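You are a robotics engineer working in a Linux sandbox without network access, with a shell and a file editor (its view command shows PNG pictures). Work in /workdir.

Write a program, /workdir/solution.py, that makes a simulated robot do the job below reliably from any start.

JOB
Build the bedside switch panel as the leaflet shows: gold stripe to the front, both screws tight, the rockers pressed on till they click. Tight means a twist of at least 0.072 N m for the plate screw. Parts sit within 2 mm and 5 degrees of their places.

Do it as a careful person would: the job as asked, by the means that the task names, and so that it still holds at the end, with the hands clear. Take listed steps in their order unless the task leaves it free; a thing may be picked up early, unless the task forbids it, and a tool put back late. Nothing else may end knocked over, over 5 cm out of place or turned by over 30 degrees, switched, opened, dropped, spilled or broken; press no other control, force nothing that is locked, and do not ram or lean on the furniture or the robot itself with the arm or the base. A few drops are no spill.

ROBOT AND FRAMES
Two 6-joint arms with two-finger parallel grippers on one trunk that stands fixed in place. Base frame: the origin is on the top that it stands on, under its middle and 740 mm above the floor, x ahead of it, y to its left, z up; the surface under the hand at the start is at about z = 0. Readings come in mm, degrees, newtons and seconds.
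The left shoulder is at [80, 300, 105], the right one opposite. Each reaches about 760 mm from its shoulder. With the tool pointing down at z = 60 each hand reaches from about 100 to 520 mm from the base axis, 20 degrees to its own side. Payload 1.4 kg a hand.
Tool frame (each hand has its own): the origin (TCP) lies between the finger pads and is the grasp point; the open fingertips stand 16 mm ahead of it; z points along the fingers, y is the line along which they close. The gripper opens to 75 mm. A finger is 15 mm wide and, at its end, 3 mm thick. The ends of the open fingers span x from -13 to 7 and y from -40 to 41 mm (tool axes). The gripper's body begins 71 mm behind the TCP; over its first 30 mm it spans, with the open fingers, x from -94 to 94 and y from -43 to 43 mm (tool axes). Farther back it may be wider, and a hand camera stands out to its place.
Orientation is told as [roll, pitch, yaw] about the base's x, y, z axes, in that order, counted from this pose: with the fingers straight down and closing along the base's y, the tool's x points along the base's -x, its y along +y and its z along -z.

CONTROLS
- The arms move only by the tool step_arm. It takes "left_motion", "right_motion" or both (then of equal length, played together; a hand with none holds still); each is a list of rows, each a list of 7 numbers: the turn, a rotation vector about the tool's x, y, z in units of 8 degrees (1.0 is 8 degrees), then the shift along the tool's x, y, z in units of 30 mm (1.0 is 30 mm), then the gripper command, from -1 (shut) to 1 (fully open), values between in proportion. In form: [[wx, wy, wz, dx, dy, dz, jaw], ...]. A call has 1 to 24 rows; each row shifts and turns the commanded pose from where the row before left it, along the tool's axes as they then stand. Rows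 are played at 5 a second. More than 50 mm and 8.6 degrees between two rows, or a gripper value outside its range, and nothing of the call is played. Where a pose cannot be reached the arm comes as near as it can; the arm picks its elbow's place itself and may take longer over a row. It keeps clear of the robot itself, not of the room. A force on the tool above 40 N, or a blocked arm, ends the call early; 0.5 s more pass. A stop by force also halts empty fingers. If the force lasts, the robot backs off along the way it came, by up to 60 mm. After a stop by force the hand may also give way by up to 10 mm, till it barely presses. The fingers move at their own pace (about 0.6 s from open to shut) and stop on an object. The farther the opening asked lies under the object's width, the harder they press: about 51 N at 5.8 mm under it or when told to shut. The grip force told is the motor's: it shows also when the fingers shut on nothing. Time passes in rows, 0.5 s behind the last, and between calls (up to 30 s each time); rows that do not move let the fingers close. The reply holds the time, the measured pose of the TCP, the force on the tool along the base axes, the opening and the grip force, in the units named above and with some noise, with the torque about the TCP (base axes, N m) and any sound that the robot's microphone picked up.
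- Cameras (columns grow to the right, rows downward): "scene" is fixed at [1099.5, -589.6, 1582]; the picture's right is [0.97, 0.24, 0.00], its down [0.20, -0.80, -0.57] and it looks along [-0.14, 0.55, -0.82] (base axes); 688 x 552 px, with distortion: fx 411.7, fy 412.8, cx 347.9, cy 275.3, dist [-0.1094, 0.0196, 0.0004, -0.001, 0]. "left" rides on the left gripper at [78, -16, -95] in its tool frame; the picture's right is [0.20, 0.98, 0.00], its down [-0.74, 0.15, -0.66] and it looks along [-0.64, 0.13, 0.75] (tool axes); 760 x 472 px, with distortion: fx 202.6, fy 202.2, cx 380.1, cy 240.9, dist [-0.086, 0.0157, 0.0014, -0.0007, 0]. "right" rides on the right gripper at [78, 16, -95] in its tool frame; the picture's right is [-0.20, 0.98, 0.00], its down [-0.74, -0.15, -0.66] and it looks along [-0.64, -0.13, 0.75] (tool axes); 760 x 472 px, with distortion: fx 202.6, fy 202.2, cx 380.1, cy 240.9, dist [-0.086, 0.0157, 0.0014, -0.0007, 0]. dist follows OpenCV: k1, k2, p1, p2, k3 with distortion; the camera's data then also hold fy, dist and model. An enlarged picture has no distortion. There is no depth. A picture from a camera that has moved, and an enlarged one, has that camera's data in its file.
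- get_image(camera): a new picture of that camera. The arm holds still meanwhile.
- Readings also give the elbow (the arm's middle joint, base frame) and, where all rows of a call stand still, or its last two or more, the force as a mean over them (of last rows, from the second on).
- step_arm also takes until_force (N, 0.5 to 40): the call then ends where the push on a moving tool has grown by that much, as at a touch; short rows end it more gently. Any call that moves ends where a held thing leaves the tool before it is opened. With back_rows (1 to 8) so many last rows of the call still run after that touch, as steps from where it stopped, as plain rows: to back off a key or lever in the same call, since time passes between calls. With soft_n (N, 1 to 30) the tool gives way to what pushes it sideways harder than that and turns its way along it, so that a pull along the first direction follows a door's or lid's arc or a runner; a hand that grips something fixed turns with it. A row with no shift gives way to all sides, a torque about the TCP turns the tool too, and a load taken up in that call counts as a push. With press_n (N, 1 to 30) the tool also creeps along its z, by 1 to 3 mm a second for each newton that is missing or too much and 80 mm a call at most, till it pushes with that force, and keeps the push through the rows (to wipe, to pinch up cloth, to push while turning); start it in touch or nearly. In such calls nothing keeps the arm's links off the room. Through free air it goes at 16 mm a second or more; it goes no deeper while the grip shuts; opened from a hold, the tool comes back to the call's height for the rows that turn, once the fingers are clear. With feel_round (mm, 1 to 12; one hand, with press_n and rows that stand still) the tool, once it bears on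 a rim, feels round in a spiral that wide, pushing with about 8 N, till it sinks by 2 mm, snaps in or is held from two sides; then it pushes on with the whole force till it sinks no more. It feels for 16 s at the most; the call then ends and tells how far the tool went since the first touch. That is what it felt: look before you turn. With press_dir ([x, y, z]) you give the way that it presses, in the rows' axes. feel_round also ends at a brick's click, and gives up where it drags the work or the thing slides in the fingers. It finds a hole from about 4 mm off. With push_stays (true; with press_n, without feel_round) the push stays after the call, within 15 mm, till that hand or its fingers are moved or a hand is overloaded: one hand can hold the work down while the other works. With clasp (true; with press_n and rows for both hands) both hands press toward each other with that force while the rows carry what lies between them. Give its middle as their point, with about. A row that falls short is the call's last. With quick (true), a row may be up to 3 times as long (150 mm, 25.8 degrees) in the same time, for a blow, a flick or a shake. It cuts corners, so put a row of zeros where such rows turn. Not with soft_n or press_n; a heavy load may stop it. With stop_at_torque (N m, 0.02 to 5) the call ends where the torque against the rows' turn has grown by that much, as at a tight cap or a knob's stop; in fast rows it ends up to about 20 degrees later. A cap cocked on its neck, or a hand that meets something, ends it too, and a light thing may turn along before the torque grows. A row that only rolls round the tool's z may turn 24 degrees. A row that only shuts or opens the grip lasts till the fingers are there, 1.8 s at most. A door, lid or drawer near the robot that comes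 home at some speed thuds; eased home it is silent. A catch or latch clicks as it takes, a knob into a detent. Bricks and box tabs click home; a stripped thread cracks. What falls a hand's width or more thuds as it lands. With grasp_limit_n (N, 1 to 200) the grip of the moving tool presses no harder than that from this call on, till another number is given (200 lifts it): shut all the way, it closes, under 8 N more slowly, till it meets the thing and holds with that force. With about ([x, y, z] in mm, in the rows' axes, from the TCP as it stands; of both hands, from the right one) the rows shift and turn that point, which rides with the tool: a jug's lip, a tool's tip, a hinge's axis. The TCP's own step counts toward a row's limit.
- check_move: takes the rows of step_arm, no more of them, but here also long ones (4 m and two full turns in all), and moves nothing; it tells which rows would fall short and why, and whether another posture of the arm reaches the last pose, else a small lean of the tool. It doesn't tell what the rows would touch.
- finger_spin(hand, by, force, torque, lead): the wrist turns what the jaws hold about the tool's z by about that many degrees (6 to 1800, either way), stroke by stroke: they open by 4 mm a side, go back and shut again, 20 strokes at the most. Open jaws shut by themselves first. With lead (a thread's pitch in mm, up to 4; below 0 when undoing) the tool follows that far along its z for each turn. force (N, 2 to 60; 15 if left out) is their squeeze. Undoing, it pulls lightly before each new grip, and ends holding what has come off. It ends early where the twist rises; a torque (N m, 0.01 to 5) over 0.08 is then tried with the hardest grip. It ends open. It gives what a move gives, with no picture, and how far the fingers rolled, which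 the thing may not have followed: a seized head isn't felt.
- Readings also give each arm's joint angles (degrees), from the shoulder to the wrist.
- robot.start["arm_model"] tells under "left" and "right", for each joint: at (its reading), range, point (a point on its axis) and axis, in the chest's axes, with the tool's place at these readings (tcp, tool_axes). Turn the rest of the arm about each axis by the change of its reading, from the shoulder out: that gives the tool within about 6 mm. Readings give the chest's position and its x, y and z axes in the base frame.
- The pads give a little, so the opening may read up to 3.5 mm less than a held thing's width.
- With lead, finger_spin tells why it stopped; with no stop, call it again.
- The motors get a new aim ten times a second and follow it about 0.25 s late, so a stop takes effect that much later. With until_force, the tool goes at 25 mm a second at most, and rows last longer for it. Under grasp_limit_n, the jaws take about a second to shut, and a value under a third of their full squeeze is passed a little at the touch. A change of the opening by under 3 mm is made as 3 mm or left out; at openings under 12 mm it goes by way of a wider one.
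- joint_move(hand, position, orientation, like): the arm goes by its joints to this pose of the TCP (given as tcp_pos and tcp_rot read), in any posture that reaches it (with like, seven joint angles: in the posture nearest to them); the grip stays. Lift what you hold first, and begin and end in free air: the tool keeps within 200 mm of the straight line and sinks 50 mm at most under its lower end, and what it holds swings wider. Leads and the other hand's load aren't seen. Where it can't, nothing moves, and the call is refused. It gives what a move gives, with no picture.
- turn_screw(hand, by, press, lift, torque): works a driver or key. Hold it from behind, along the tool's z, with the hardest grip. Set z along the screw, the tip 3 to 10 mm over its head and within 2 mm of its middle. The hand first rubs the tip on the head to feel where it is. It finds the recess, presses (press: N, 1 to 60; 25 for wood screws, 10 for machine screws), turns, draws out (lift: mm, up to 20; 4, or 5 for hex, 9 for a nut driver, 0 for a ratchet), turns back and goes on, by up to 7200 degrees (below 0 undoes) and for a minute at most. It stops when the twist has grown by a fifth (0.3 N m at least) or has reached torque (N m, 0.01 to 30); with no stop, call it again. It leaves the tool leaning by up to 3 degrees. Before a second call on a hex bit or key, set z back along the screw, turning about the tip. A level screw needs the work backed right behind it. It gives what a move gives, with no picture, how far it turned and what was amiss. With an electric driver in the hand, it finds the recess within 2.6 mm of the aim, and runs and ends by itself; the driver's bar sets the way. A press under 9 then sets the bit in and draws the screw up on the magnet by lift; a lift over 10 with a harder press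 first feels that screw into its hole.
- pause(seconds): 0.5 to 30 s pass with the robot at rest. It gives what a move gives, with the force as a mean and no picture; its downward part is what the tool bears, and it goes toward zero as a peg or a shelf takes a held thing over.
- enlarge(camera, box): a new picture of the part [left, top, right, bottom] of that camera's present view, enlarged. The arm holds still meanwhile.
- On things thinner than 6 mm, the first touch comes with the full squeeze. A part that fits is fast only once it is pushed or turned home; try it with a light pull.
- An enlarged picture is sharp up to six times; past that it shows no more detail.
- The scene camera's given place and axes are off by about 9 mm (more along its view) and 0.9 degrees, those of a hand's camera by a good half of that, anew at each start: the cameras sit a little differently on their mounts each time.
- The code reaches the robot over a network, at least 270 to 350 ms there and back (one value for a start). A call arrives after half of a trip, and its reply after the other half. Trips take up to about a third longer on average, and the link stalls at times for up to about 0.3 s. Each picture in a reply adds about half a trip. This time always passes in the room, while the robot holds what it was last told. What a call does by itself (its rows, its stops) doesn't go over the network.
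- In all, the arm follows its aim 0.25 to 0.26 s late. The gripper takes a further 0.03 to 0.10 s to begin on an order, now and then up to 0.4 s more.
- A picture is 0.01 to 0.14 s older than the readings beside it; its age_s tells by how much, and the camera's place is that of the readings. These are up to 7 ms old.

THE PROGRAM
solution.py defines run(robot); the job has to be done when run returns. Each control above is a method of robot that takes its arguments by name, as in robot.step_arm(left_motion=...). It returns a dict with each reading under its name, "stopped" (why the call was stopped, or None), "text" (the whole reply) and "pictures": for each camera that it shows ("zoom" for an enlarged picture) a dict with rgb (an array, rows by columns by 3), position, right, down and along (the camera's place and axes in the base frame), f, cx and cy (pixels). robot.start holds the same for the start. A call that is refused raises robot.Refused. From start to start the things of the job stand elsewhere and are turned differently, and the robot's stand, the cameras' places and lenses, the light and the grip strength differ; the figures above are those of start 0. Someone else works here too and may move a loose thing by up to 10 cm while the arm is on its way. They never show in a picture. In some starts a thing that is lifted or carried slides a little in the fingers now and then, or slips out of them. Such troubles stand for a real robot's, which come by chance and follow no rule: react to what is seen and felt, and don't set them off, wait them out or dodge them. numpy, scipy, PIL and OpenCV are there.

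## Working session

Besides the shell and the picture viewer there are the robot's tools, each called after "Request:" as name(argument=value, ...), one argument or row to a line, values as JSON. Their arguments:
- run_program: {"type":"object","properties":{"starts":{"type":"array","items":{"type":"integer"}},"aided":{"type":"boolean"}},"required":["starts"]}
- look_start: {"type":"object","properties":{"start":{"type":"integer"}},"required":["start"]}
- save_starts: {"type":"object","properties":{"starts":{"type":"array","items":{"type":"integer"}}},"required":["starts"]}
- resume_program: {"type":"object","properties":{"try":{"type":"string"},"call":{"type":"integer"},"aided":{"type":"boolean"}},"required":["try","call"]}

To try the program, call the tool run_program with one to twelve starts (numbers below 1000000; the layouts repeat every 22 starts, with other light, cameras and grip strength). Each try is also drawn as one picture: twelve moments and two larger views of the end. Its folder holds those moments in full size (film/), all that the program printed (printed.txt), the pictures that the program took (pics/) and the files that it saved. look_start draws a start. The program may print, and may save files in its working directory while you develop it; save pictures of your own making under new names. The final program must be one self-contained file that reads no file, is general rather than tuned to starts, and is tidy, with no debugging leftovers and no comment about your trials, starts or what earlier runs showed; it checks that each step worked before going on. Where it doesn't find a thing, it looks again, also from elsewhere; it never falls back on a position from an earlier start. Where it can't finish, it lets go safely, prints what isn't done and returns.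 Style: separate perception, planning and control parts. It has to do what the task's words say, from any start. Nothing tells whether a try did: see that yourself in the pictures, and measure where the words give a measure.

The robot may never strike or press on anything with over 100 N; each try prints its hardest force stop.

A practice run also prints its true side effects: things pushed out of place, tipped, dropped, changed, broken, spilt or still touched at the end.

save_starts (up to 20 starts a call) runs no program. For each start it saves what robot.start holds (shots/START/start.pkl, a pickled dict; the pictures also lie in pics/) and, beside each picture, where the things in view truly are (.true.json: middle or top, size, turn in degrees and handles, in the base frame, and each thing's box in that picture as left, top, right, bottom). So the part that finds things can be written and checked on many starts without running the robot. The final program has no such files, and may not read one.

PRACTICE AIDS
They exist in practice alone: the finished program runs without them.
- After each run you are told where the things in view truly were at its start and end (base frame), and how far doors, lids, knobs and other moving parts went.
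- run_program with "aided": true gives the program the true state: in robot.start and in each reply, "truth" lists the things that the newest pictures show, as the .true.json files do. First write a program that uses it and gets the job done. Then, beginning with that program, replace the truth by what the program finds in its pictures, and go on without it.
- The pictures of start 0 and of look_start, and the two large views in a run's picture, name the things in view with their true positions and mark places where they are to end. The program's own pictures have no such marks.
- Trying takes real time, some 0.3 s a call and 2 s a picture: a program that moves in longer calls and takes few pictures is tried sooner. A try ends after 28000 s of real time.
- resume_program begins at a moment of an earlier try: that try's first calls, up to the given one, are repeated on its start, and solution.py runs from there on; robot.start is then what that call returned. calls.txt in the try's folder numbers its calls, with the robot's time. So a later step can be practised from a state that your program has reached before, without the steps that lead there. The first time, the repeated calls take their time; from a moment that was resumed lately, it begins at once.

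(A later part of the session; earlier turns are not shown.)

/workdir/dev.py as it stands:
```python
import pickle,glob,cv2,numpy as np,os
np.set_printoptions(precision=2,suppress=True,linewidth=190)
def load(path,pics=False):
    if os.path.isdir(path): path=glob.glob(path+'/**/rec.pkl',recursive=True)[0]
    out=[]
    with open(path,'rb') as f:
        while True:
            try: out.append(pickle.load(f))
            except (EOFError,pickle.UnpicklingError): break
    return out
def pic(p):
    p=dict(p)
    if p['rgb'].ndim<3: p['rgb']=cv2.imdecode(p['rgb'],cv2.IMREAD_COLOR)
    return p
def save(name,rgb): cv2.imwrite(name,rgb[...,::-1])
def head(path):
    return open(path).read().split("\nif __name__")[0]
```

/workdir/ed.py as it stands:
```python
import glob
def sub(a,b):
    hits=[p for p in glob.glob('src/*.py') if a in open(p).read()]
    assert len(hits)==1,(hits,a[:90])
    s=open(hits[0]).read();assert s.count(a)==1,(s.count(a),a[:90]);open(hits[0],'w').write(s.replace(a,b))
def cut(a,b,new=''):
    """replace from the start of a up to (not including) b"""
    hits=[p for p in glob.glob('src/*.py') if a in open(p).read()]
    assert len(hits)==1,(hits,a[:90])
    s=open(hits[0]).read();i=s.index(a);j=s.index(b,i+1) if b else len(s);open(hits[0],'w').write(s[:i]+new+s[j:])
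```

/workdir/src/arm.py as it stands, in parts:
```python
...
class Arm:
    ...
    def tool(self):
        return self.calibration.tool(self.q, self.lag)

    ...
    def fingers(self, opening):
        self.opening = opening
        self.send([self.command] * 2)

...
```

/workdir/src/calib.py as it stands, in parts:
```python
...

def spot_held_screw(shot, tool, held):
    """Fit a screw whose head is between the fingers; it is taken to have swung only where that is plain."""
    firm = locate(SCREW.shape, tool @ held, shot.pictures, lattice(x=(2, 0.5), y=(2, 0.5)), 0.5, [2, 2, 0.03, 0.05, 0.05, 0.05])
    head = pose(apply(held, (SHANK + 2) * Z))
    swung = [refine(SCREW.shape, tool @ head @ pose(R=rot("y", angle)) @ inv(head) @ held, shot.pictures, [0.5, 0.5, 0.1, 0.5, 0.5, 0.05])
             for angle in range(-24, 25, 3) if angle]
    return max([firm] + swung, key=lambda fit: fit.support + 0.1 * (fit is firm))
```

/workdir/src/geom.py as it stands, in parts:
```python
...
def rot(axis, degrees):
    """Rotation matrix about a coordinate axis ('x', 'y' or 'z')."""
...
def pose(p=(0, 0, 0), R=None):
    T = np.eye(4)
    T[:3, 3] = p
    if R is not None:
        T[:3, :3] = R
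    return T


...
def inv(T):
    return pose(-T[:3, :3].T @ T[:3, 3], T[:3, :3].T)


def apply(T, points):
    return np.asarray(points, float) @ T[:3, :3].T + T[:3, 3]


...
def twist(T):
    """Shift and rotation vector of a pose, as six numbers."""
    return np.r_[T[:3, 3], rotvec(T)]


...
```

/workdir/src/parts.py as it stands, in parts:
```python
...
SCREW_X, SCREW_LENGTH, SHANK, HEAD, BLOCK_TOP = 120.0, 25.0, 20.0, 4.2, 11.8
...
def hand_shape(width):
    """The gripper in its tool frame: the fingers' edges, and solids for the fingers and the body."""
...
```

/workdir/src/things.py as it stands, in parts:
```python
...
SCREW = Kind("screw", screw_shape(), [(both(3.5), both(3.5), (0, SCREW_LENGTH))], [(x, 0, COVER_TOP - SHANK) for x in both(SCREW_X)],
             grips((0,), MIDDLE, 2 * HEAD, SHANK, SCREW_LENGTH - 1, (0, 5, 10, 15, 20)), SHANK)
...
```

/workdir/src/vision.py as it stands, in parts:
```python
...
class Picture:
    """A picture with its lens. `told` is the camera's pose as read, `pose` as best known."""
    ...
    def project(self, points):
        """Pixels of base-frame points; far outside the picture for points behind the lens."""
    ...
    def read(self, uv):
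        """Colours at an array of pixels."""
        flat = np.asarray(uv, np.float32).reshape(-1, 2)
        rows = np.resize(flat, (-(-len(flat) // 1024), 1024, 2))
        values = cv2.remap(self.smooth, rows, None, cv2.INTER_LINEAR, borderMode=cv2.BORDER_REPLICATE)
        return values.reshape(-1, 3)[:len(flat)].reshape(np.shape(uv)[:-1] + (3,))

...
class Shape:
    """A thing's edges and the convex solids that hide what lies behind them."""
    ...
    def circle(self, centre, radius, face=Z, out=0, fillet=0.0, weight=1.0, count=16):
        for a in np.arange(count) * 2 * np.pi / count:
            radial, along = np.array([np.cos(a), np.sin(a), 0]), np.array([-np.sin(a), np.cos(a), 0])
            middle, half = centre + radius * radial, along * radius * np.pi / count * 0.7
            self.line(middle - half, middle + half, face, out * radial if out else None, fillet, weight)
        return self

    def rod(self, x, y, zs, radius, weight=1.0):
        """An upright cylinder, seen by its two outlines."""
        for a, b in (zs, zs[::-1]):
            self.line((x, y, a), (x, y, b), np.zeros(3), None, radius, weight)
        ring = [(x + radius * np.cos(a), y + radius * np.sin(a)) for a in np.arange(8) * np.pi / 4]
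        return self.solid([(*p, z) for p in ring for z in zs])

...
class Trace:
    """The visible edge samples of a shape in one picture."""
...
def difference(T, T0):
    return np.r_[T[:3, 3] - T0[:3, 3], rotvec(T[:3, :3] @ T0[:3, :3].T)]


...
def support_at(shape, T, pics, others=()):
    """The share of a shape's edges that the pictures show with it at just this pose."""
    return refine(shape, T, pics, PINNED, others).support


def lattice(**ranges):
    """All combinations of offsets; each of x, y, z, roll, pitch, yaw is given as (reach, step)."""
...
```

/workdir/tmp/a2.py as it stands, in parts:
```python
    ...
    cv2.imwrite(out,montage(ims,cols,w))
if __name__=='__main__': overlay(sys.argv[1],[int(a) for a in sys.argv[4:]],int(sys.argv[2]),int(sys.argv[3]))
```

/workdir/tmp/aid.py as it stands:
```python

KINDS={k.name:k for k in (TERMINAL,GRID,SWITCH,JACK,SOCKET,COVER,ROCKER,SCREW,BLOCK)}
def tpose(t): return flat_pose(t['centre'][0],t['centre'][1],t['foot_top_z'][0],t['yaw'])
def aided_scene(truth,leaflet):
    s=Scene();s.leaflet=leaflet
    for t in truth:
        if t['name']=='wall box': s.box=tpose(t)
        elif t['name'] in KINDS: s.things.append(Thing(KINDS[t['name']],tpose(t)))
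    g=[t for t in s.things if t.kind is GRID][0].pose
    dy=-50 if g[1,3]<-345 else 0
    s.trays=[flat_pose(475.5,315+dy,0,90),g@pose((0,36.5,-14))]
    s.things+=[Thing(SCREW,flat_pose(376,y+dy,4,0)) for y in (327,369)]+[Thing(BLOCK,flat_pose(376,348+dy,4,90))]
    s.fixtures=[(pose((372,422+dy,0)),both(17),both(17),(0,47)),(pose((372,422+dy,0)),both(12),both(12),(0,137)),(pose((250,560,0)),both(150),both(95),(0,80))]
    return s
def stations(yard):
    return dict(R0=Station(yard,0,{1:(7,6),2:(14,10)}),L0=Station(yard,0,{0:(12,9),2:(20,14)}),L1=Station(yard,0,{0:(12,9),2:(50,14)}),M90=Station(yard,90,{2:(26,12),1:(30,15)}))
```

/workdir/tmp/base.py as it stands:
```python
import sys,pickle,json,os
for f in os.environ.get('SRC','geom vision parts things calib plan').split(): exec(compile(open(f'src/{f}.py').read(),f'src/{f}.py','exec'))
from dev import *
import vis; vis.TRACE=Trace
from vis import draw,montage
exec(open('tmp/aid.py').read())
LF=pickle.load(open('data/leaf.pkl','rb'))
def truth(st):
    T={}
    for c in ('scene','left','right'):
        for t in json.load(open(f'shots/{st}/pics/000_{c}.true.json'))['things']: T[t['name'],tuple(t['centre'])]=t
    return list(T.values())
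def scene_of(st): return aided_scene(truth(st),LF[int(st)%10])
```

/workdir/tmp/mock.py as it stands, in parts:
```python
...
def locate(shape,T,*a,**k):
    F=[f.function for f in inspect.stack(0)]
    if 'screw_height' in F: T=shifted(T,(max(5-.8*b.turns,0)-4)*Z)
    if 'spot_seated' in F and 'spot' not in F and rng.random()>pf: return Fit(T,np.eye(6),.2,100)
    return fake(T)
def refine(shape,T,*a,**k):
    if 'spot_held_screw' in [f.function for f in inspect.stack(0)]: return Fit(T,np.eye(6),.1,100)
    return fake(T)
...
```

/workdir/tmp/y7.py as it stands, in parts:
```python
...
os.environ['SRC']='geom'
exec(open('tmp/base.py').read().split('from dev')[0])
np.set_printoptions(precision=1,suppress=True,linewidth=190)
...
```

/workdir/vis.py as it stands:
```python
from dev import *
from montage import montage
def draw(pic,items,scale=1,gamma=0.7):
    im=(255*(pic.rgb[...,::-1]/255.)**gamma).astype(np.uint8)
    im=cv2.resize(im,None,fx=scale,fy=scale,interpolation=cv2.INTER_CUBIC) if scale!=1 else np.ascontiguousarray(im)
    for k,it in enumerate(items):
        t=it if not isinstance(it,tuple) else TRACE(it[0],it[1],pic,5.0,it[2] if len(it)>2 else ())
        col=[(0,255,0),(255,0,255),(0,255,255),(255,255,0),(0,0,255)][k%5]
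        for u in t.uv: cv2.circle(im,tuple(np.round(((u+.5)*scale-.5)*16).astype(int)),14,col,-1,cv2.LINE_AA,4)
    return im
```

View /workdir/tmp/m1.png

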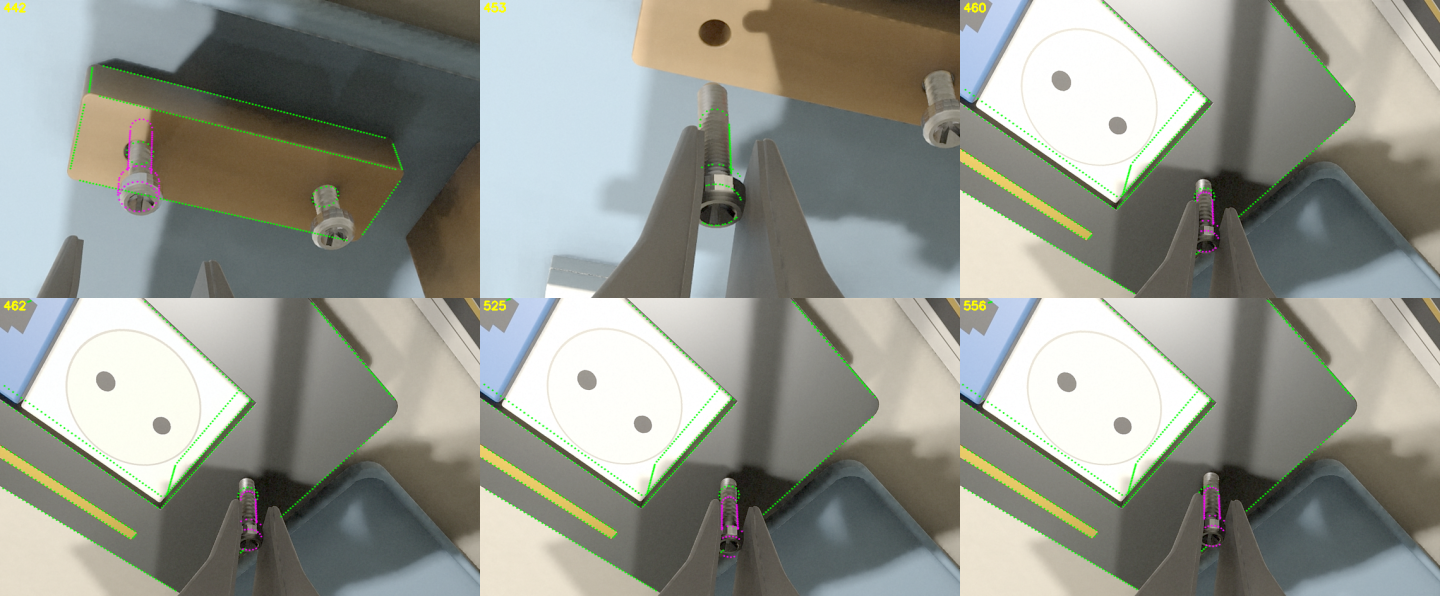

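```bash
cd /workdir; ./py tmp/a1.py 035_start55 355 385 sight,held,seat,insert,misgrip,msg,choice | cut -c1-130; echo; ./py tmp/a1.py 035_start55 480 560 spin,screwpick,sight,held,seat,insert,misgrip,msg,stroke,check | cut -c1-130 | head -30; echo; ./py tmp/a1.py 035_start53 490 530 spin,screwpick,sight,held,insert,misgrip,msg | cut -c1-130 | head -12; for s in 44 45 47 48 49 51 53 55 61 63; do echo -n "$s: "; ./py tmp/a1.py 035_start$s 0 9999 screwpick,held | grep -A1 screwpick | grep held | cut -c1-60 | tr '\n' ';'; echo; done
```

```text
358 insert 0.0 0.7 0.6 21.3 > 1.5 -0.0 15.1 > 1.8 2.4 14.0 > 1.9 0.7 -1.7 > 2.1 0.5 -0.9
361 choice socket module 0.0 20.0 [0. 0.] 0.0 None False -5
363 sight socket 0.8 -0.2 0.3 -0.1 -0.1 0.4 | 0.69 447
368 held socket -0.7 0.7 0.5 -0.0 -0.0 0.0 | 0.64 431
369 step_arm stopped in row 8 (left hand): the held thing left the tool; the commanded pose is now the measured one
384 choice socket module 0.0 20.0 [0. 0.] 0.0 None False -5

499 spin lean=0 first=70 sweep=170 give=-5
499 screwpick yaw=0 room=9
501 sight screw  -0.7 -0.7 1.3 0.0 -0.1 -0.1 | 0.58 324
501 sight screw -0.3 -0.1 -0.0 0.0 -0.0 0.0 | 0.50 63
506 held screw 0.1 0.1 0.0 -0.0 -0.0 0.0 | 0.65 77
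508 seat screw -0.0 -1.1 0.3 0.2 0.1 -0.3 | 0.81 286
517 seat screw 0.9 -0.5 0.3 0.0 -0.0 0.0 | 0.83 272
517 held screw 0.8 3.2 0.3 8.6 -3.2 0.0 | 0.70 57
523 insert -2 -0.3 5.1 22.9 > 0.8 1.0 15.8 > -0.1 0.1 11.9 > -0.2 0.4 11.7 > -0.1 0.5 11.7
532 seat screw 1.0 0.1 0.0 -0.0 -0.0 -0.3 | 0.80 271
532 held screw -0.0 0.5 0.0 -0.0 0.0 -0.0 | 0.63 58
534 seat screw 0.5 0.3 0.1 -0.0 -0.0 0.1 | 0.80 272
534 held screw -0.0 0.1 0.0 -0.0 -0.0 -0.0 | 0.63 58
534 insert -1 -0.1 0.3 23.4 > 0.0 -0.3 22.1 > 0.1 0.6 -1.4 > 0.4 0.8 20.8
543 seat screw -0.5 -0.7 -0.2 -0.1 0.0 -0.1 | 0.76 290
543 held screw 0.0 -0.1 0.0 -0.0 -0.0 -0.0 | 0.64 56
545 seat screw 0.3 0.1 -0.0 -0.0 -0.0 -0.1 | 0.74 290
545 held screw -0.0 -0.2 0.0 -0.0 0.0 0.0 | 0.66 51
545 insert -1 0.4 1.3 22.1 > 0.6 0.7 20.9 > 0.0 0.3 -0.6 > 1.2 1.1 20.3
550 seat screw -0.1 -0.2 0.2 0.0 0.0 0.0 | 0.74 287
550 held screw 0.0 0.2 0.0 -0.0 -0.0 0.0 | 0.64 58
552 seat screw -0.7 -0.8 1.5 0.0 0.1 0.2 | 0.75 287
552 held screw -0.0 0.1 0.0 -0.0 0.0 -0.0 | 0.63 58
552 insert -1 1.5 1.5 22.7 > 0.6 0.3 20.3 > -0.1 -0.4 0.9 > 1.9 1.3 19.6

495 spin lean=5 first=30 sweep=170 give=-5
495 screwpick yaw=0 room=9
497 sight screw  -0.6 -0.7 1.5 0.0 -0.1 -0.2 | 0.57 325
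497 sight screw -0.3 -0.2 -0.0 -0.0 -0.0 0.0 | 0.52 65
502 held screw 6.7 0.5 1.1 0.3 -18.0 -0.1 | 0.66 65
511 held screw -0.2 -0.0 -0.0 0.0 0.0 -0.0 | 0.57 36
513 held screw 1.5 1.7 0.0 -0.0 0.0 -0.0 | 0.60 34
513 insert -1 -0.1 0.4 24.3 > 0.8 -1.4 21.1 > 0.1 0.1 -0.4 > 2.4 1.7 20.2
518 held screw 0.2 0.1 -0.0 0.0 0.0 -0.0 | 0.58 36
520 held screw -1.6 -1.7 -0.0 0.0 0.0 0.0 | 0.58 36
520 insert -1 1.4 0.4 22.6 > 1.6 -1.4 20.4 > 0.0 0.0 -0.1 > 0.3 -2.1 20.1
527 held screw 1.5 1.7 0.0 -0.0 0.0 -0.0 | 0.59 36
44: 477 held screw -0.6 0.4 -0.0 0.0 0.0 -0.0 | 0.61 77;723 held screw 0.0 0.9 -0.0 0.0 -0.0 -0.0 | 0.69 81;
45: 526 held screw -0.3 0.5 0.0 0.0 0.0 -0.0 | 0.64 54;810 held screw -0.5 0.6 -0.0 0.0 -0.0 -0.0 | 0.61 76;
47: 533 held screw -0.8 0.0 -0.0 -0.0 -0.0 0.0 | 0.46 81;1459 held screw 0.9 1.0 -0.0 0.0 -0.0 0.0 | 0.56 78;
48: 559 held screw -0.4 0.5 -0.0 0.0 0.0 -0.0 | 0.70 78;838 held screw -1.1 0.6 0.0 0.0 0.0 -0.0 | 0.57 72;
49: 500 held screw -0.3 0.6 -0.0 0.0 0.0 0.0 | 0.60 79;717 held screw 0.3 0.6 0.0 0.0 -0.0 0.0 | 0.65 76;
51: 453 held screw 4.7 -0.3 0.5 0.0 -12.0 -0.0 | 0.65 50;686 held screw 1.2 -3.3 0.3 -8.5 -2.7 0.0 | 0.70 74;
53: 502 held screw 6.7 0.5 1.1 0.3 -18.0 -0.1 | 0.66 65;697 held screw 0.2 0.7 -0.0 0.0 -0.0 0.0 | 0.70 80;
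55: 506 held screw 0.1 0.1 0.0 -0.0 -0.0 0.0 | 0.65 77;
61: 482 held screw -0.4 0.5 0.0 -0.0 0.0 -0.0 | 0.74 77;713 held screw -0.1 0.1 -0.0 -0.0 0.0 -0.0 | 0.65 81;
63: 533 held screw 0.4 -0.1 0.0 0.0 -0.0 -0.0 | 0.76 78;856 held screw 3.0 0.4 0.2 -0.0 -9.2 0.0 | 0.73 70;
```

```bash
cd /workdir; grep -n "def screw_shape" -A14 src/parts.py; cat > tmp/s20.py <<'E'
import sys,os,glob
os.environ['SRC']='geom vision parts things calib'
exec(open('tmp/base.py').read())
D=[]
for run in sorted(glob.glob('runs/03[4-9]_*')):
    L=load(run);P={x[0]:x for x in L if x[3].get('pictures')};items=[]
    for n,name,kw,r,_ in L:
        if name=='note:screwpick': items=[]
        if name=='note:held' and kw['kind']=='screw':
            d=dict(run=run[5:],n=n,pic=list(P[n][3]['pictures'].values())[0],first=not items,good=None,**kw);items.append(d);D.append(d)
        if name=='note:insert' and kw['kind']=='screw' and kw['short']==0: items[-1]['good']=True
pickle.dump(D,open('data/heldscrews.pkl','wb'));print(len(D),sum(d['first'] for d in D),sum(bool(d['good']) for d in D))
E
./py tmp/s20.py; cat > tmp/s21.py <<'E'
import sys,os
os.environ['SRC']='geom vision parts things calib'
exec(open('tmp/base.py').read())
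D=pickle.load(open('data/heldscrews.pkl','rb'))
def picture(d):
    p=Picture(pic(d['pic']));p.pose=d['camera'];p.hidden_by=[(hand_shape(max(d['width'],0)),d['tool'])];return p
def crop(d,poses,size=(150,260)):
    p=picture(d);T=d['guess'];a,b=p.project(apply(T,[(0,0,0),(0,0,25)]));s=np.linalg.norm(a-b)/130;mid=(a+b)/2
    M=np.array([[s,0,mid[0]-s*size[0]/2],[0,s,mid[1]-s*size[1]*.58]])
    im=cv2.warpAffine(p.rgb[...,::-1],M,size,flags=cv2.WARP_INVERSE_MAP|cv2.INTER_CUBIC);im=(255*(im/255.)**.6).astype(np.uint8)
    for T,c in poses:
        t=Trace(SCREW.shape,T,p,3)
        for u in (t.uv-M[:,2])/s: cv2.circle(im,tuple(int(round(v)) for v in u),0,c,-1)
    cv2.putText(im,f"{d['run'][9:]}/{d['n']}",(2,12),0,.45,(0,255,255),1);return im
def sheet(ims,cols):
    ims=ims+[0*ims[0]]*(-len(ims)%cols);cv2.imwrite('tmp/m1.png',np.vstack([np.hstack(ims[i:i+cols]) for i in range(0,len(ims),cols)]))
if __name__=='__main__':
    S=[d for d in D if d['first']]+[d for d in D if d['run'].endswith('55') and d['n'] in (517,532,534,543,552)]
    sheet([crop(d,[(d['fit'],(0,255,0))]) for d in S],10)
E
./py tmp/s21.py
```

```text
92:def screw_shape():
93-    s = Shape().rod(0, 0, (1, SHANK - 1), 2.48).rod(0, 0, (SHANK + 0.3, SCREW_LENGTH - 1.2), HEAD, weight=2)
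94-    return s.circle((0, 0, SHANK), HEAD, -Z, 1).circle((0, 0, SCREW_LENGTH), HEAD, Z, 1, fillet=1.35, count=24).circle((0, 0, 0), 2.48, -Z, 1, 0.5)
95-
96-
97-def block_shape():
98-    s = Shape().block((-36, 36), (-11, 11), (0, BLOCK_TOP), fillet=0.6, corner=2, foot=0.4)
99-    for x, y, _ in BLOCK_HOLES:
100-        s.circle((x, y, BLOCK_TOP), 2.9, out=-1)
101-    return s
102-
103-
104-def driver_shape():
105-    """The driver upright in its holder."""
106-    return Shape().block((-16.5, 16.5), (-16.5, 16.5), (0, 43), fillet=0.6, corner=2).rod(0, 0, (66, 128), 12.5)
167 21 19
```

View /workdir/tmp/m1.png

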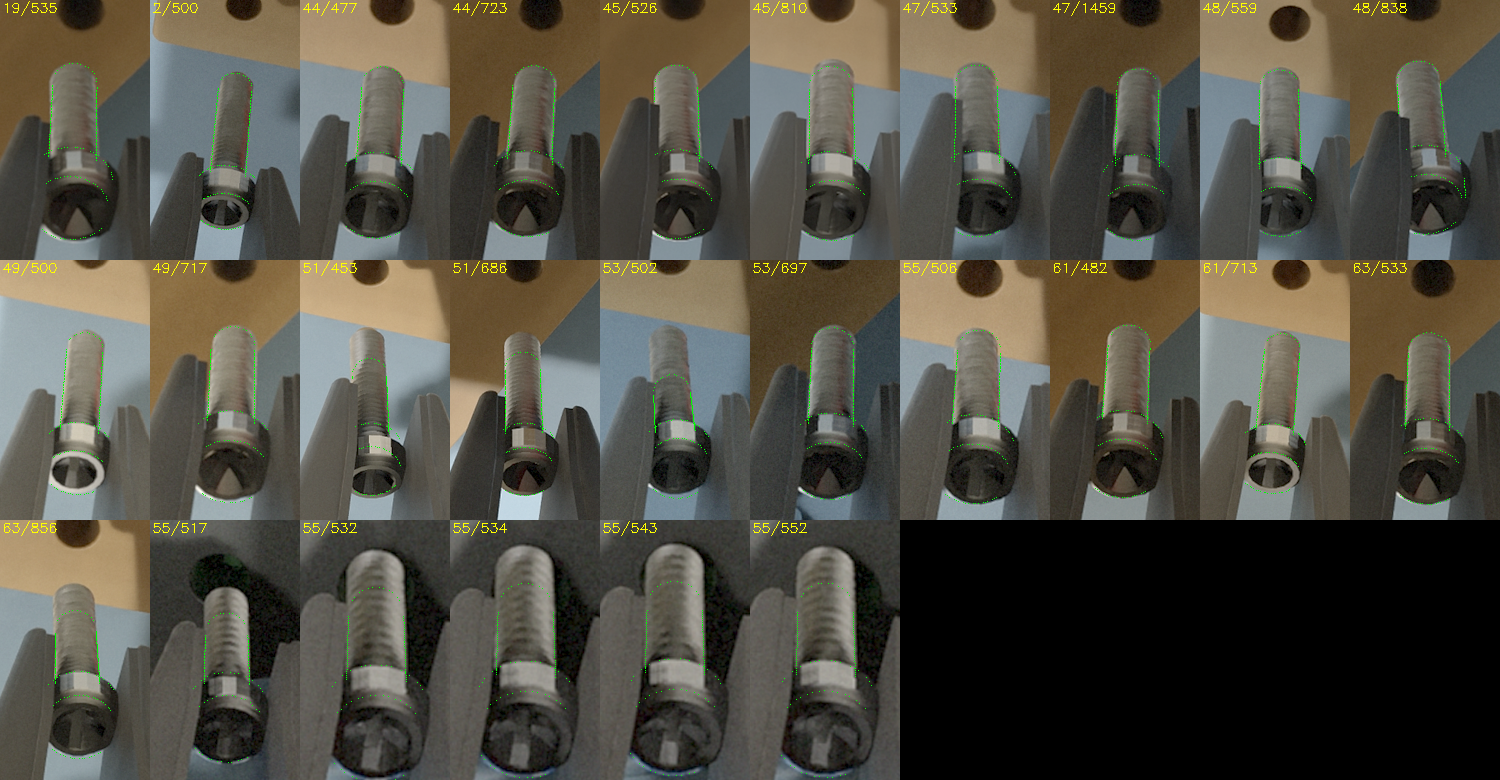

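```bash
cd /workdir; cat > tmp/s22.py <<'E'
exec(open('tmp/s21.py').read().split("if __name__")[0])
def sw(held,a):
    head=pose(apply(held,(SHANK+2)*Z));return head@pose(R=rot('y',a))@inv(head)@held
# reference: items whose guess was never falsely swung
ok=[];bad=False
for d in D:
    if d['first']: bad=False
    if not bad: ok.append(d)
    if np.abs(difference(d['fit'],d['guess'])[3:]).max()>2: bad=True
print(len(ok))
END=Shape().rod(0,0,(0.8,5),2.48).circle((0,0,0),2.48,-Z,1,0.5,weight=1.5)
GHOST=Shape().rod(0,0,(-5.5,-1.5),2.48);GHOST.solids=[]
class S: pass
if __name__=='__main__':
  for d in ok[::2]:
    p=picture(d);tool=d['tool'];held=inv(tool)@d['guess']
    firm=locate(SCREW.shape,tool@held,[p],lattice(x=(2,.5),y=(2,.5)),.5,[2,2,.03,.05,.05,.05])
    row=[];r2=[]
    for a in range(-18,19,3):
        f=refine(SCREW.shape,tool@sw(inv(tool)@firm.pose,a),[p],[.3,.3,.1,.7,.7,.05])
        row.append(f.amount*(f.support-.35)/firm.amount);r2.append(support_at(END,f.pose,[p])-support_at(GHOST,f.pose,[p]))
    print(d['run'][9:],d['n'],f'{firm.support:.2f}',' '.join(f'{100*v:3.0f}' for v in row),'|',' '.join(f'{100*v:3.0f}' for v in r2))
E
./py tmp/s22.py
```

```text
57
19 535 0.60  17  20  20  20  21  22  26  18  14   7   5   0  -4 |  20   3  -4 -24 -16   6  50  29  19  10   0  -1  -7
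2 500 0.60  10  11  11  16  21  26  33  31  32  30  26  23  16 |  12  18   3  16  14  29  63  42  36  28  24   9   3
44 477 0.61  11  14  14  17  23  24  31  28  26  24  20  14  13 |  23  30  11  -4   1  13  61  42  31  17   5 -16 -24
44 723 0.69  17  20  22  24  28  31  35  36  35  32  28  25  20 |  23  21  31  18  12  29  62  45  32  16  -4 -15 -16
45 526 0.64  12   7  18  15  20  25  30  27  19   6  -0  -4  -8 |  -1   4  12  10 -10   9  68  46  29  14   7  -2  -2
45 548 0.68  11  19  15   7  29  27  39  30  24  14   5  -7  -7 |  -0  13 -12  -2 -22  -6  65  34  27  30  23   7   7
45 574 0.72  12  19  16  13  30  30  42  19  16  14   6   2  -4 | -16  37  -9  13 -21  -4  58   9  12  32  21  20  11
45 815 0.72  11   5  16  19  27  32  41  39  34  29  24  18   7 |  19 -37  39  35  32  21  70  64  47  24  10  -2   3
45 826 0.71  11   4   2  16  24  31  40  36  36  31  26  21   9 |   2 -24  12  30  18  17  62  51  52  33  12   4   2
45 833 0.68  14  13   7  17  22  29  33  39  35  35  28  16   9 |  12  21   3  29  23  14  17  79  58  42  24   9  16
45 842 0.67  13  10   8  16  24  28  32  40  36  38  28  13  13 |  -7 -11  19  33  30  12   8  61  55  56  23  18  14
45 857 0.65  12  15  10  14  23  27  30  37  31  31  24  15   9 |  -7  26   9  27  26   7  17  76  48  34  23   6   8
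47 533 0.46   4  -1   3   3   3   9  12   7   3  -0  -4  -6  -5 |   9  12  21  18   7   2  44  32  19   9  -2   6  -4
47 1459 0.56  10  12  14  16  16  17  24  26  31  29  26  21  18 |  31  15  19   7  12  26  44  34  34  20   4  -4   2
47 1468 0.63  13  13   9  11  17  20  31  29  32  29  27  21  18 |  14  17  16  27  29  19  54  26  32  25  15   7   3
48 559 0.70   5   1  16  22  24  31  36  35  31  23  11   5   0 |  18   2  20  19  19  22  56  47  34  12  -6 -19 -50
48 568 0.70   4   4  -1  29  34  36  36  29  23  14   4  -7 -10 | -15 -15   4  36  16  28  45  23  14   1   2   2   1
48 586 0.77   9   7   7  33  37  39  43  34  30  21   9   1  -4 |   9  20   8  41  24  25  83  43  32  14   1  -6   2
48 847 0.61  15  10  15   8  23  34  28  29  20  10   4   4  -0 |  34 -24  21 -28 -23  32  54  33  20  10   7  17   3
49 511 0.73  11  13  13  20  27  31  40  38  38  34  29  23  19 |  28  27  -7   9   8  15  70  32  20   9  -2 -11 -11
49 728 0.70  17  20  13  12  20  27  37  33  31  25  23  18  11 |  31  39  25  17  14   2  62  49  41  20  12   7   3
49 737 0.69  17  14  11  20  25  26  34  33  34  29  26  21  21 |  46  32  23  11  -0 -11  58  45  54  35  15  -0  14
51 686 0.57   4   6  35  37  40  34  28  19   6   4   1  -3  -3 |  18   4 -14 -16  -2  19  67  35  19  15   9   8   5
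53 697 0.70  10  15  22  22  27  30  35  37  39  35  32  27  22 |  18  21  14  19  24  16  49  41  32  25  12   7  -6
55 506 0.65  21  21  25  33  33  34  34  25  18  11   8   6   3 |  21  27   9   1 -12  11  39  22  12   3  -3  -8  -4
61 482 0.74  21  27  29  31  31  37  41  38  35  28  19  16  14 |  17   1   2  -9  -8  13  65  37  29  15   3  -5   1
61 713 0.65  10  13  18  21  23  26  32  31  29  25  21  17   8 |  -4  -2  -6  -1   0  30  62  48  37  21  12   6  -7
63 533 0.76  13  22  25  28  32  34  41  39  37  33  26  19  13 |  14  24  30  13  -3  18  70  48  33  20   1  -8  -7
63 856 0.62  13  23  33  35  35  32  31  19  14   8   3   3  -2 |  22  -1  16  -9 -14   6  41  15  12   8   1   3  -2
```

```bash
cd /workdir; for s in 44 45 47 48 49 61 63; do echo "$s: "; ./py tmp/a1.py 035_start$s 440 9999 screwpick,insert,spin,stroke | awk '/spin/{print; on=1} /stroke/{on=0} on&&/insert/{print}' | cut -c1-120; done;  ./py tmp/a1.py 035_start55 550 760 insert,msg,stroke,misgrip | cut -c1-120 | tail -12
```

```text
44: 
467 spin lean=0 first=70 sweep=170 give=-5
484 insert 0 -0.7 -0.5 22.3 > 0.2 -0.6 16.5 > -0.8 0.6 4.1
713 spin lean=0 first=60 sweep=170 give=-5
732 insert 0 -1.3 -0.5 22.1 > 0.2 -1.1 16.6 > 0.2 -0.3 4.8
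45: 
514 spin lean=0 first=70 sweep=170 give=-5
541 insert -2 0.0 -1.3 21.1 > -1.4 0.9 15.9 > -2.6 0.2 11.3 > -2.4 1.0 11.1 > -0.9 -1.8 11.1
554 insert -2 1.1 0.7 21.4 > -1.9 1.3 16.4 > -3.1 1.8 10.7 > -3.0 1.7 10.7 > -2.8 -0.7 10.6
569 insert -2 -0.1 -0.1 23.6 > -2.3 0.9 15.8 > -2.8 0.8 10.9 > -2.5 1.2 10.7 > -2.0 -1.1 10.5
576 insert 0 0.1 -1.0 24.1 > -0.7 2.2 16.7 > -2.3 0.9 6.4
803 spin lean=0 first=60 sweep=170 give=-5
817 insert -1 0.3 -2.1 24.3 > 1.6 -1.0 23.2 > 0.2 0.8 -1.4 > 1.8 -1.3 21.7
828 insert -1 0.9 -0.3 23.7 > 0.9 0.1 22.0 > 0.2 0.7 -1.2 > 1.7 0.8 20.5
835 insert -1 0.7 -0.6 24.1 > 0.5 1.0 20.7 > 0.0 0.2 -0.3 > 0.3 -0.3 20.1
848 insert -2 0.5 0.6 22.3 > -0.1 0.9 16.1 > -1.3 1.2 9.8 > -1.4 1.3 9.7 > -1.5 1.3 9.7
857 insert -1 -0.7 -2.5 22.1 > -1.1 -0.9 20.2 > 0.0 0.0 -0.0 > -0.6 -1.7 20.0
868 insert 0 -0.9 0.3 21.0 > -1.1 0.7 14.1 > -2.5 1.9 3.0
47: 
522 spin lean=0 first=70 sweep=170 give=-5
542 insert 0 0.3 0.2 22.1 > -0.6 0.7 17.0 > -1.0 0.7 6.2
1449 spin lean=0 first=60 sweep=170 give=-5
1468 insert -1 -0.3 1.6 22.8 > -0.6 0.4 21.9 > 0.2 0.5 -0.8 > -0.6 2.3 20.3
1473 insert 0 -0.6 1.3 21.9 > 0.5 -0.6 16.1 > -0.8 0.2 4.3
48: 
552 spin lean=5 first=30 sweep=170 give=-5
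568 insert -1 -0.6 -0.7 20.9 > 0.0 -1.0 18.0 > -0.7 -0.7 1.4 > -0.2 -1.8 19.3
579 insert -2 -0.3 -0.9 21.6 > -0.2 -2.3 17.5 > -1.2 -1.3 7.7 > -0.5 -0.8 7.8 > -0.4 -1.4 7.6
588 insert 0 0.7 -1.3 23.0 > -1.6 0.3 13.7 > -0.4 0.6 4.6
828 spin lean=0 first=60 sweep=170 give=-5
849 insert 0 -1.3 -1.9 22.3 > -0.2 -1.2 15.6 > 0.2 -1.1 4.5
49: 
491 spin lean=10 first=30 sweep=170 give=-5
513 insert 0 -1.7 -1.1 21.2 > -0.0 -0.5 15.6 > -1.2 0.9 5.1
705 spin lean=0 first=60 sweep=170 give=-5
730 insert -1 7.0 -4.8 28.8 > 4.7 -3.0 22.1 > 0.3 0.7 -1.4 > 5.3 -3.3 21.0
739 insert 0 0.4 -0.6 22.4 > -2.1 0.7 9.6 > -2.6 0.7 3.8
61: 
472 spin lean=0 first=70 sweep=170 give=-5
489 insert 0 -0.8 1.0 21.8 > 1.4 0.6 17.1 > 1.2 0.9 4.1
706 spin lean=10 first=20 sweep=170 give=-5
720 insert 0 -1.1 0.4 23.3 > -0.5 0.7 15.6 > -2.0 1.4 4.8
63: 
523 spin lean=0 first=70 sweep=170 give=-5
542 insert 0 1.1 0.7 22.8 > 0.3 0.4 16.9 > -1.0 0.9 4.2
847 spin lean=0 first=60 sweep=170 give=-5
865 insert -1 0.0 -0.4 22.8 > 0.1 -0.8 21.6 > 0.2 0.5 -1.2 > 1.0 -0.2 20.5
874 insert -1 0.3 0.9 22.6 > -0.4 0.0 20.4 > 0.0 0.1 -0.3 > 0.8 0.6 20.1
879 insert -1 0.9 -1.5 23.3 > -0.6 -1.1 19.9 > 0.0 0.0 -0.0 > -0.4 -2.2 20.0
892 insert 0 -1.3 1.0 23.2 > 0.0 0.1 17.7 > -0.1 0.1 9.8 > -0.6 -1.2 4.8
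627 insert -2 0.1 1.1 23.4 > -2.1 -0.4 16.2 > -1.7 -1.4 15.1 > -2.2 -2.5 14.9 > -2.1 -4.1 14.8
636 insert -2 0.8 1.6 24.0 > -1.6 -0.2 16.3 > -1.9 -2.6 15.5 > -1.5 -3.0 14.8 > -2.1 -3.4 14.6
649 insert -2 0.3 1.3 23.2 > -2.7 0.0 16.0 > -3.0 -2.8 15.2 > -2.8 -3.5 14.8 > -3.8 -4.1 14.4
664 insert -2 3.4 0.9 23.3 > -5.7 -0.2 15.6 > -5.7 -1.9 14.7 > -6.2 -2.8 14.4 > -6.7 -3.6 14.0
679 insert -2 -0.7 2.2 20.0 > -4.2 0.3 15.2 > -4.5 -1.7 14.1 > -4.6 -2.1 14.0 > -2.0 -2.8 13.0
694 insert -2 -5.3 1.3 21.0 > -2.7 -0.3 17.0 > -4.7 -2.6 13.2 > -4.5 -2.6 12.3 > -3.3 -2.5 10.3
709 insert 0 1.4 0.2 22.2 > -3.5 1.8 15.8 > -5.6 -0.3 11.4 > -5.6 -1.3 10.4 > -6.9 -0.1 6.6
711 stroke turned=169.64 turns=0.47 tip=(-1.0 3.8 -1.9) lag=-1.09 torque=4.00 grip=51.70 width=7.80
726 stroke turned=170.06 turns=0.94 tip=(-0.3 -5.6 2.8) lag=-1.39 torque=5.00 grip=51.70 width=7.40
734 misgrip width=2.80
742 misgrip width=0.00
754 misgrip width=0.00
```

```bash
cd /workdir; python3 - <<'E'
from ed import *
cut("def spot_held_screw(shot, tool, held):",None,'''def spot_held_screw(shot, tool, held):
    """Fit a screw whose head is between the fingers. How far it has swung round the pads shows by where its shank ends."""
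    pics, end, beyond = shot.pictures, screw_end_shape(), Shape().rod(0, 0, (-5.5, -1.5), 2.48)
    firm = locate(SCREW.shape, tool @ held, pics, lattice(x=(2, 0.5), y=(2, 0.5)), 0.5, [2, 2, 0.03, 0.05, 0.05, 0.05])
    head = pose(apply(firm.pose, (SHANK + 2) * Z), tool[:3, :3])
    swung = [refine(SCREW.shape, head @ pose(R=rot("y", angle)) @ inv(head) @ firm.pose, pics, [0.3, 0.3, 0.1, 0.7, 0.7, 0.05])
             for angle in range(-24, 25, 2)]

    def merit(fit):
        swing = np.linalg.norm(difference(fit.pose, firm.pose)[3:])
        return support_at(end, fit.pose, pics) - support_at(beyond, fit.pose, pics) - min(0.025 * swing, 0.14)

    return max([firm] + swung, key=merit)
''')
sub('''def screw_shape():
    s = Shape().rod(0, 0, (1, SHANK - 1), 2.48).rod(0, 0, (SHANK + 0.3, SCREW_LENGTH - 1.2), HEAD, weight=2)
    return s.circle((0, 0, SHANK), HEAD, -Z, 1).circle((0, 0, SCREW_LENGTH), HEAD, Z, 1, fillet=1.35, count=24).circle((0, 0, 0), 2.48, -Z, 1, 0.5)
''','''def screw_end_shape(length=5):
    return Shape().rod(0, 0, (1, length), 2.48).circle((0, 0, 0), 2.48, -Z, 1, 0.5, weight=1.5)


def screw_shape():
    s = screw_end_shape(SHANK - 1).rod(0, 0, (SHANK + 0.3, SCREW_LENGTH - 1.2), HEAD, weight=2)
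    return s.circle((0, 0, SHANK), HEAD, -Z, 1).circle((0, 0, SCREW_LENGTH), HEAD, Z, 1, fillet=1.35, count=24)
''')
E
sed -i "s/^os.environ\['SRC'\]='geom vision parts things calib'/os.environ['SRC']='geom vision parts things calib'/" tmp/s21.py
cat > tmp/s23.py <<'E'
exec(open('tmp/s22.py').read().split("if __name__")[0])
import time
ims=[];out={a:[] for a in (0,-12,-5,5,12)};t0=time.time()
for d in ok:
    p=picture(d);tool=d['tool'];held=inv(tool)@d['guess'];s=S();s.pictures=[p]
    f0=spot_held_screw(s,tool,held);v=twist(inv(held)@inv(tool)@f0.pose);w=(inv(tool)@f0.pose-held)[:3,3]
    if d['first'] or len(ims)<0: ims.append(crop(d,[(f0.pose,(0,255,0))]))
    sg=np.linalg.norm(v[3:])
    if sg>1.5: print(d['run'][9:],d['n'],w.round(1),sg.round(1),round(f0.support,2))
    for a in (-12,-5,5,12):
        f=spot_held_screw(s,tool,sw(inv(tool)@f0.pose,a));out[a].append(np.linalg.norm((f.pose-f0.pose)[:3,3]))
for a in (-12,-5,5,12): print(a,np.percentile(out[a],[50,80,90,100]).round(1))
print((time.time()-t0)/len(ok)/5);sheet(ims,10)
E
./py tmp/s23.py
```

```text
Traceback (most recent call last):
  File "/workdir/tmp/s23.py", line 1, in <module>
    exec(open('tmp/s22.py').read().split("if __name__")[0])
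    ~~~~^^^^^^^^^^^^^^^^^^^^^^^^^^^^^^^^^^^^^^^^^^^^^^^^^^^
  File "<string>", line 1
    exec(open('tmp/s21.py').read().split("
                                         ^
SyntaxError: unterminated string literal (detected at line 1)
```

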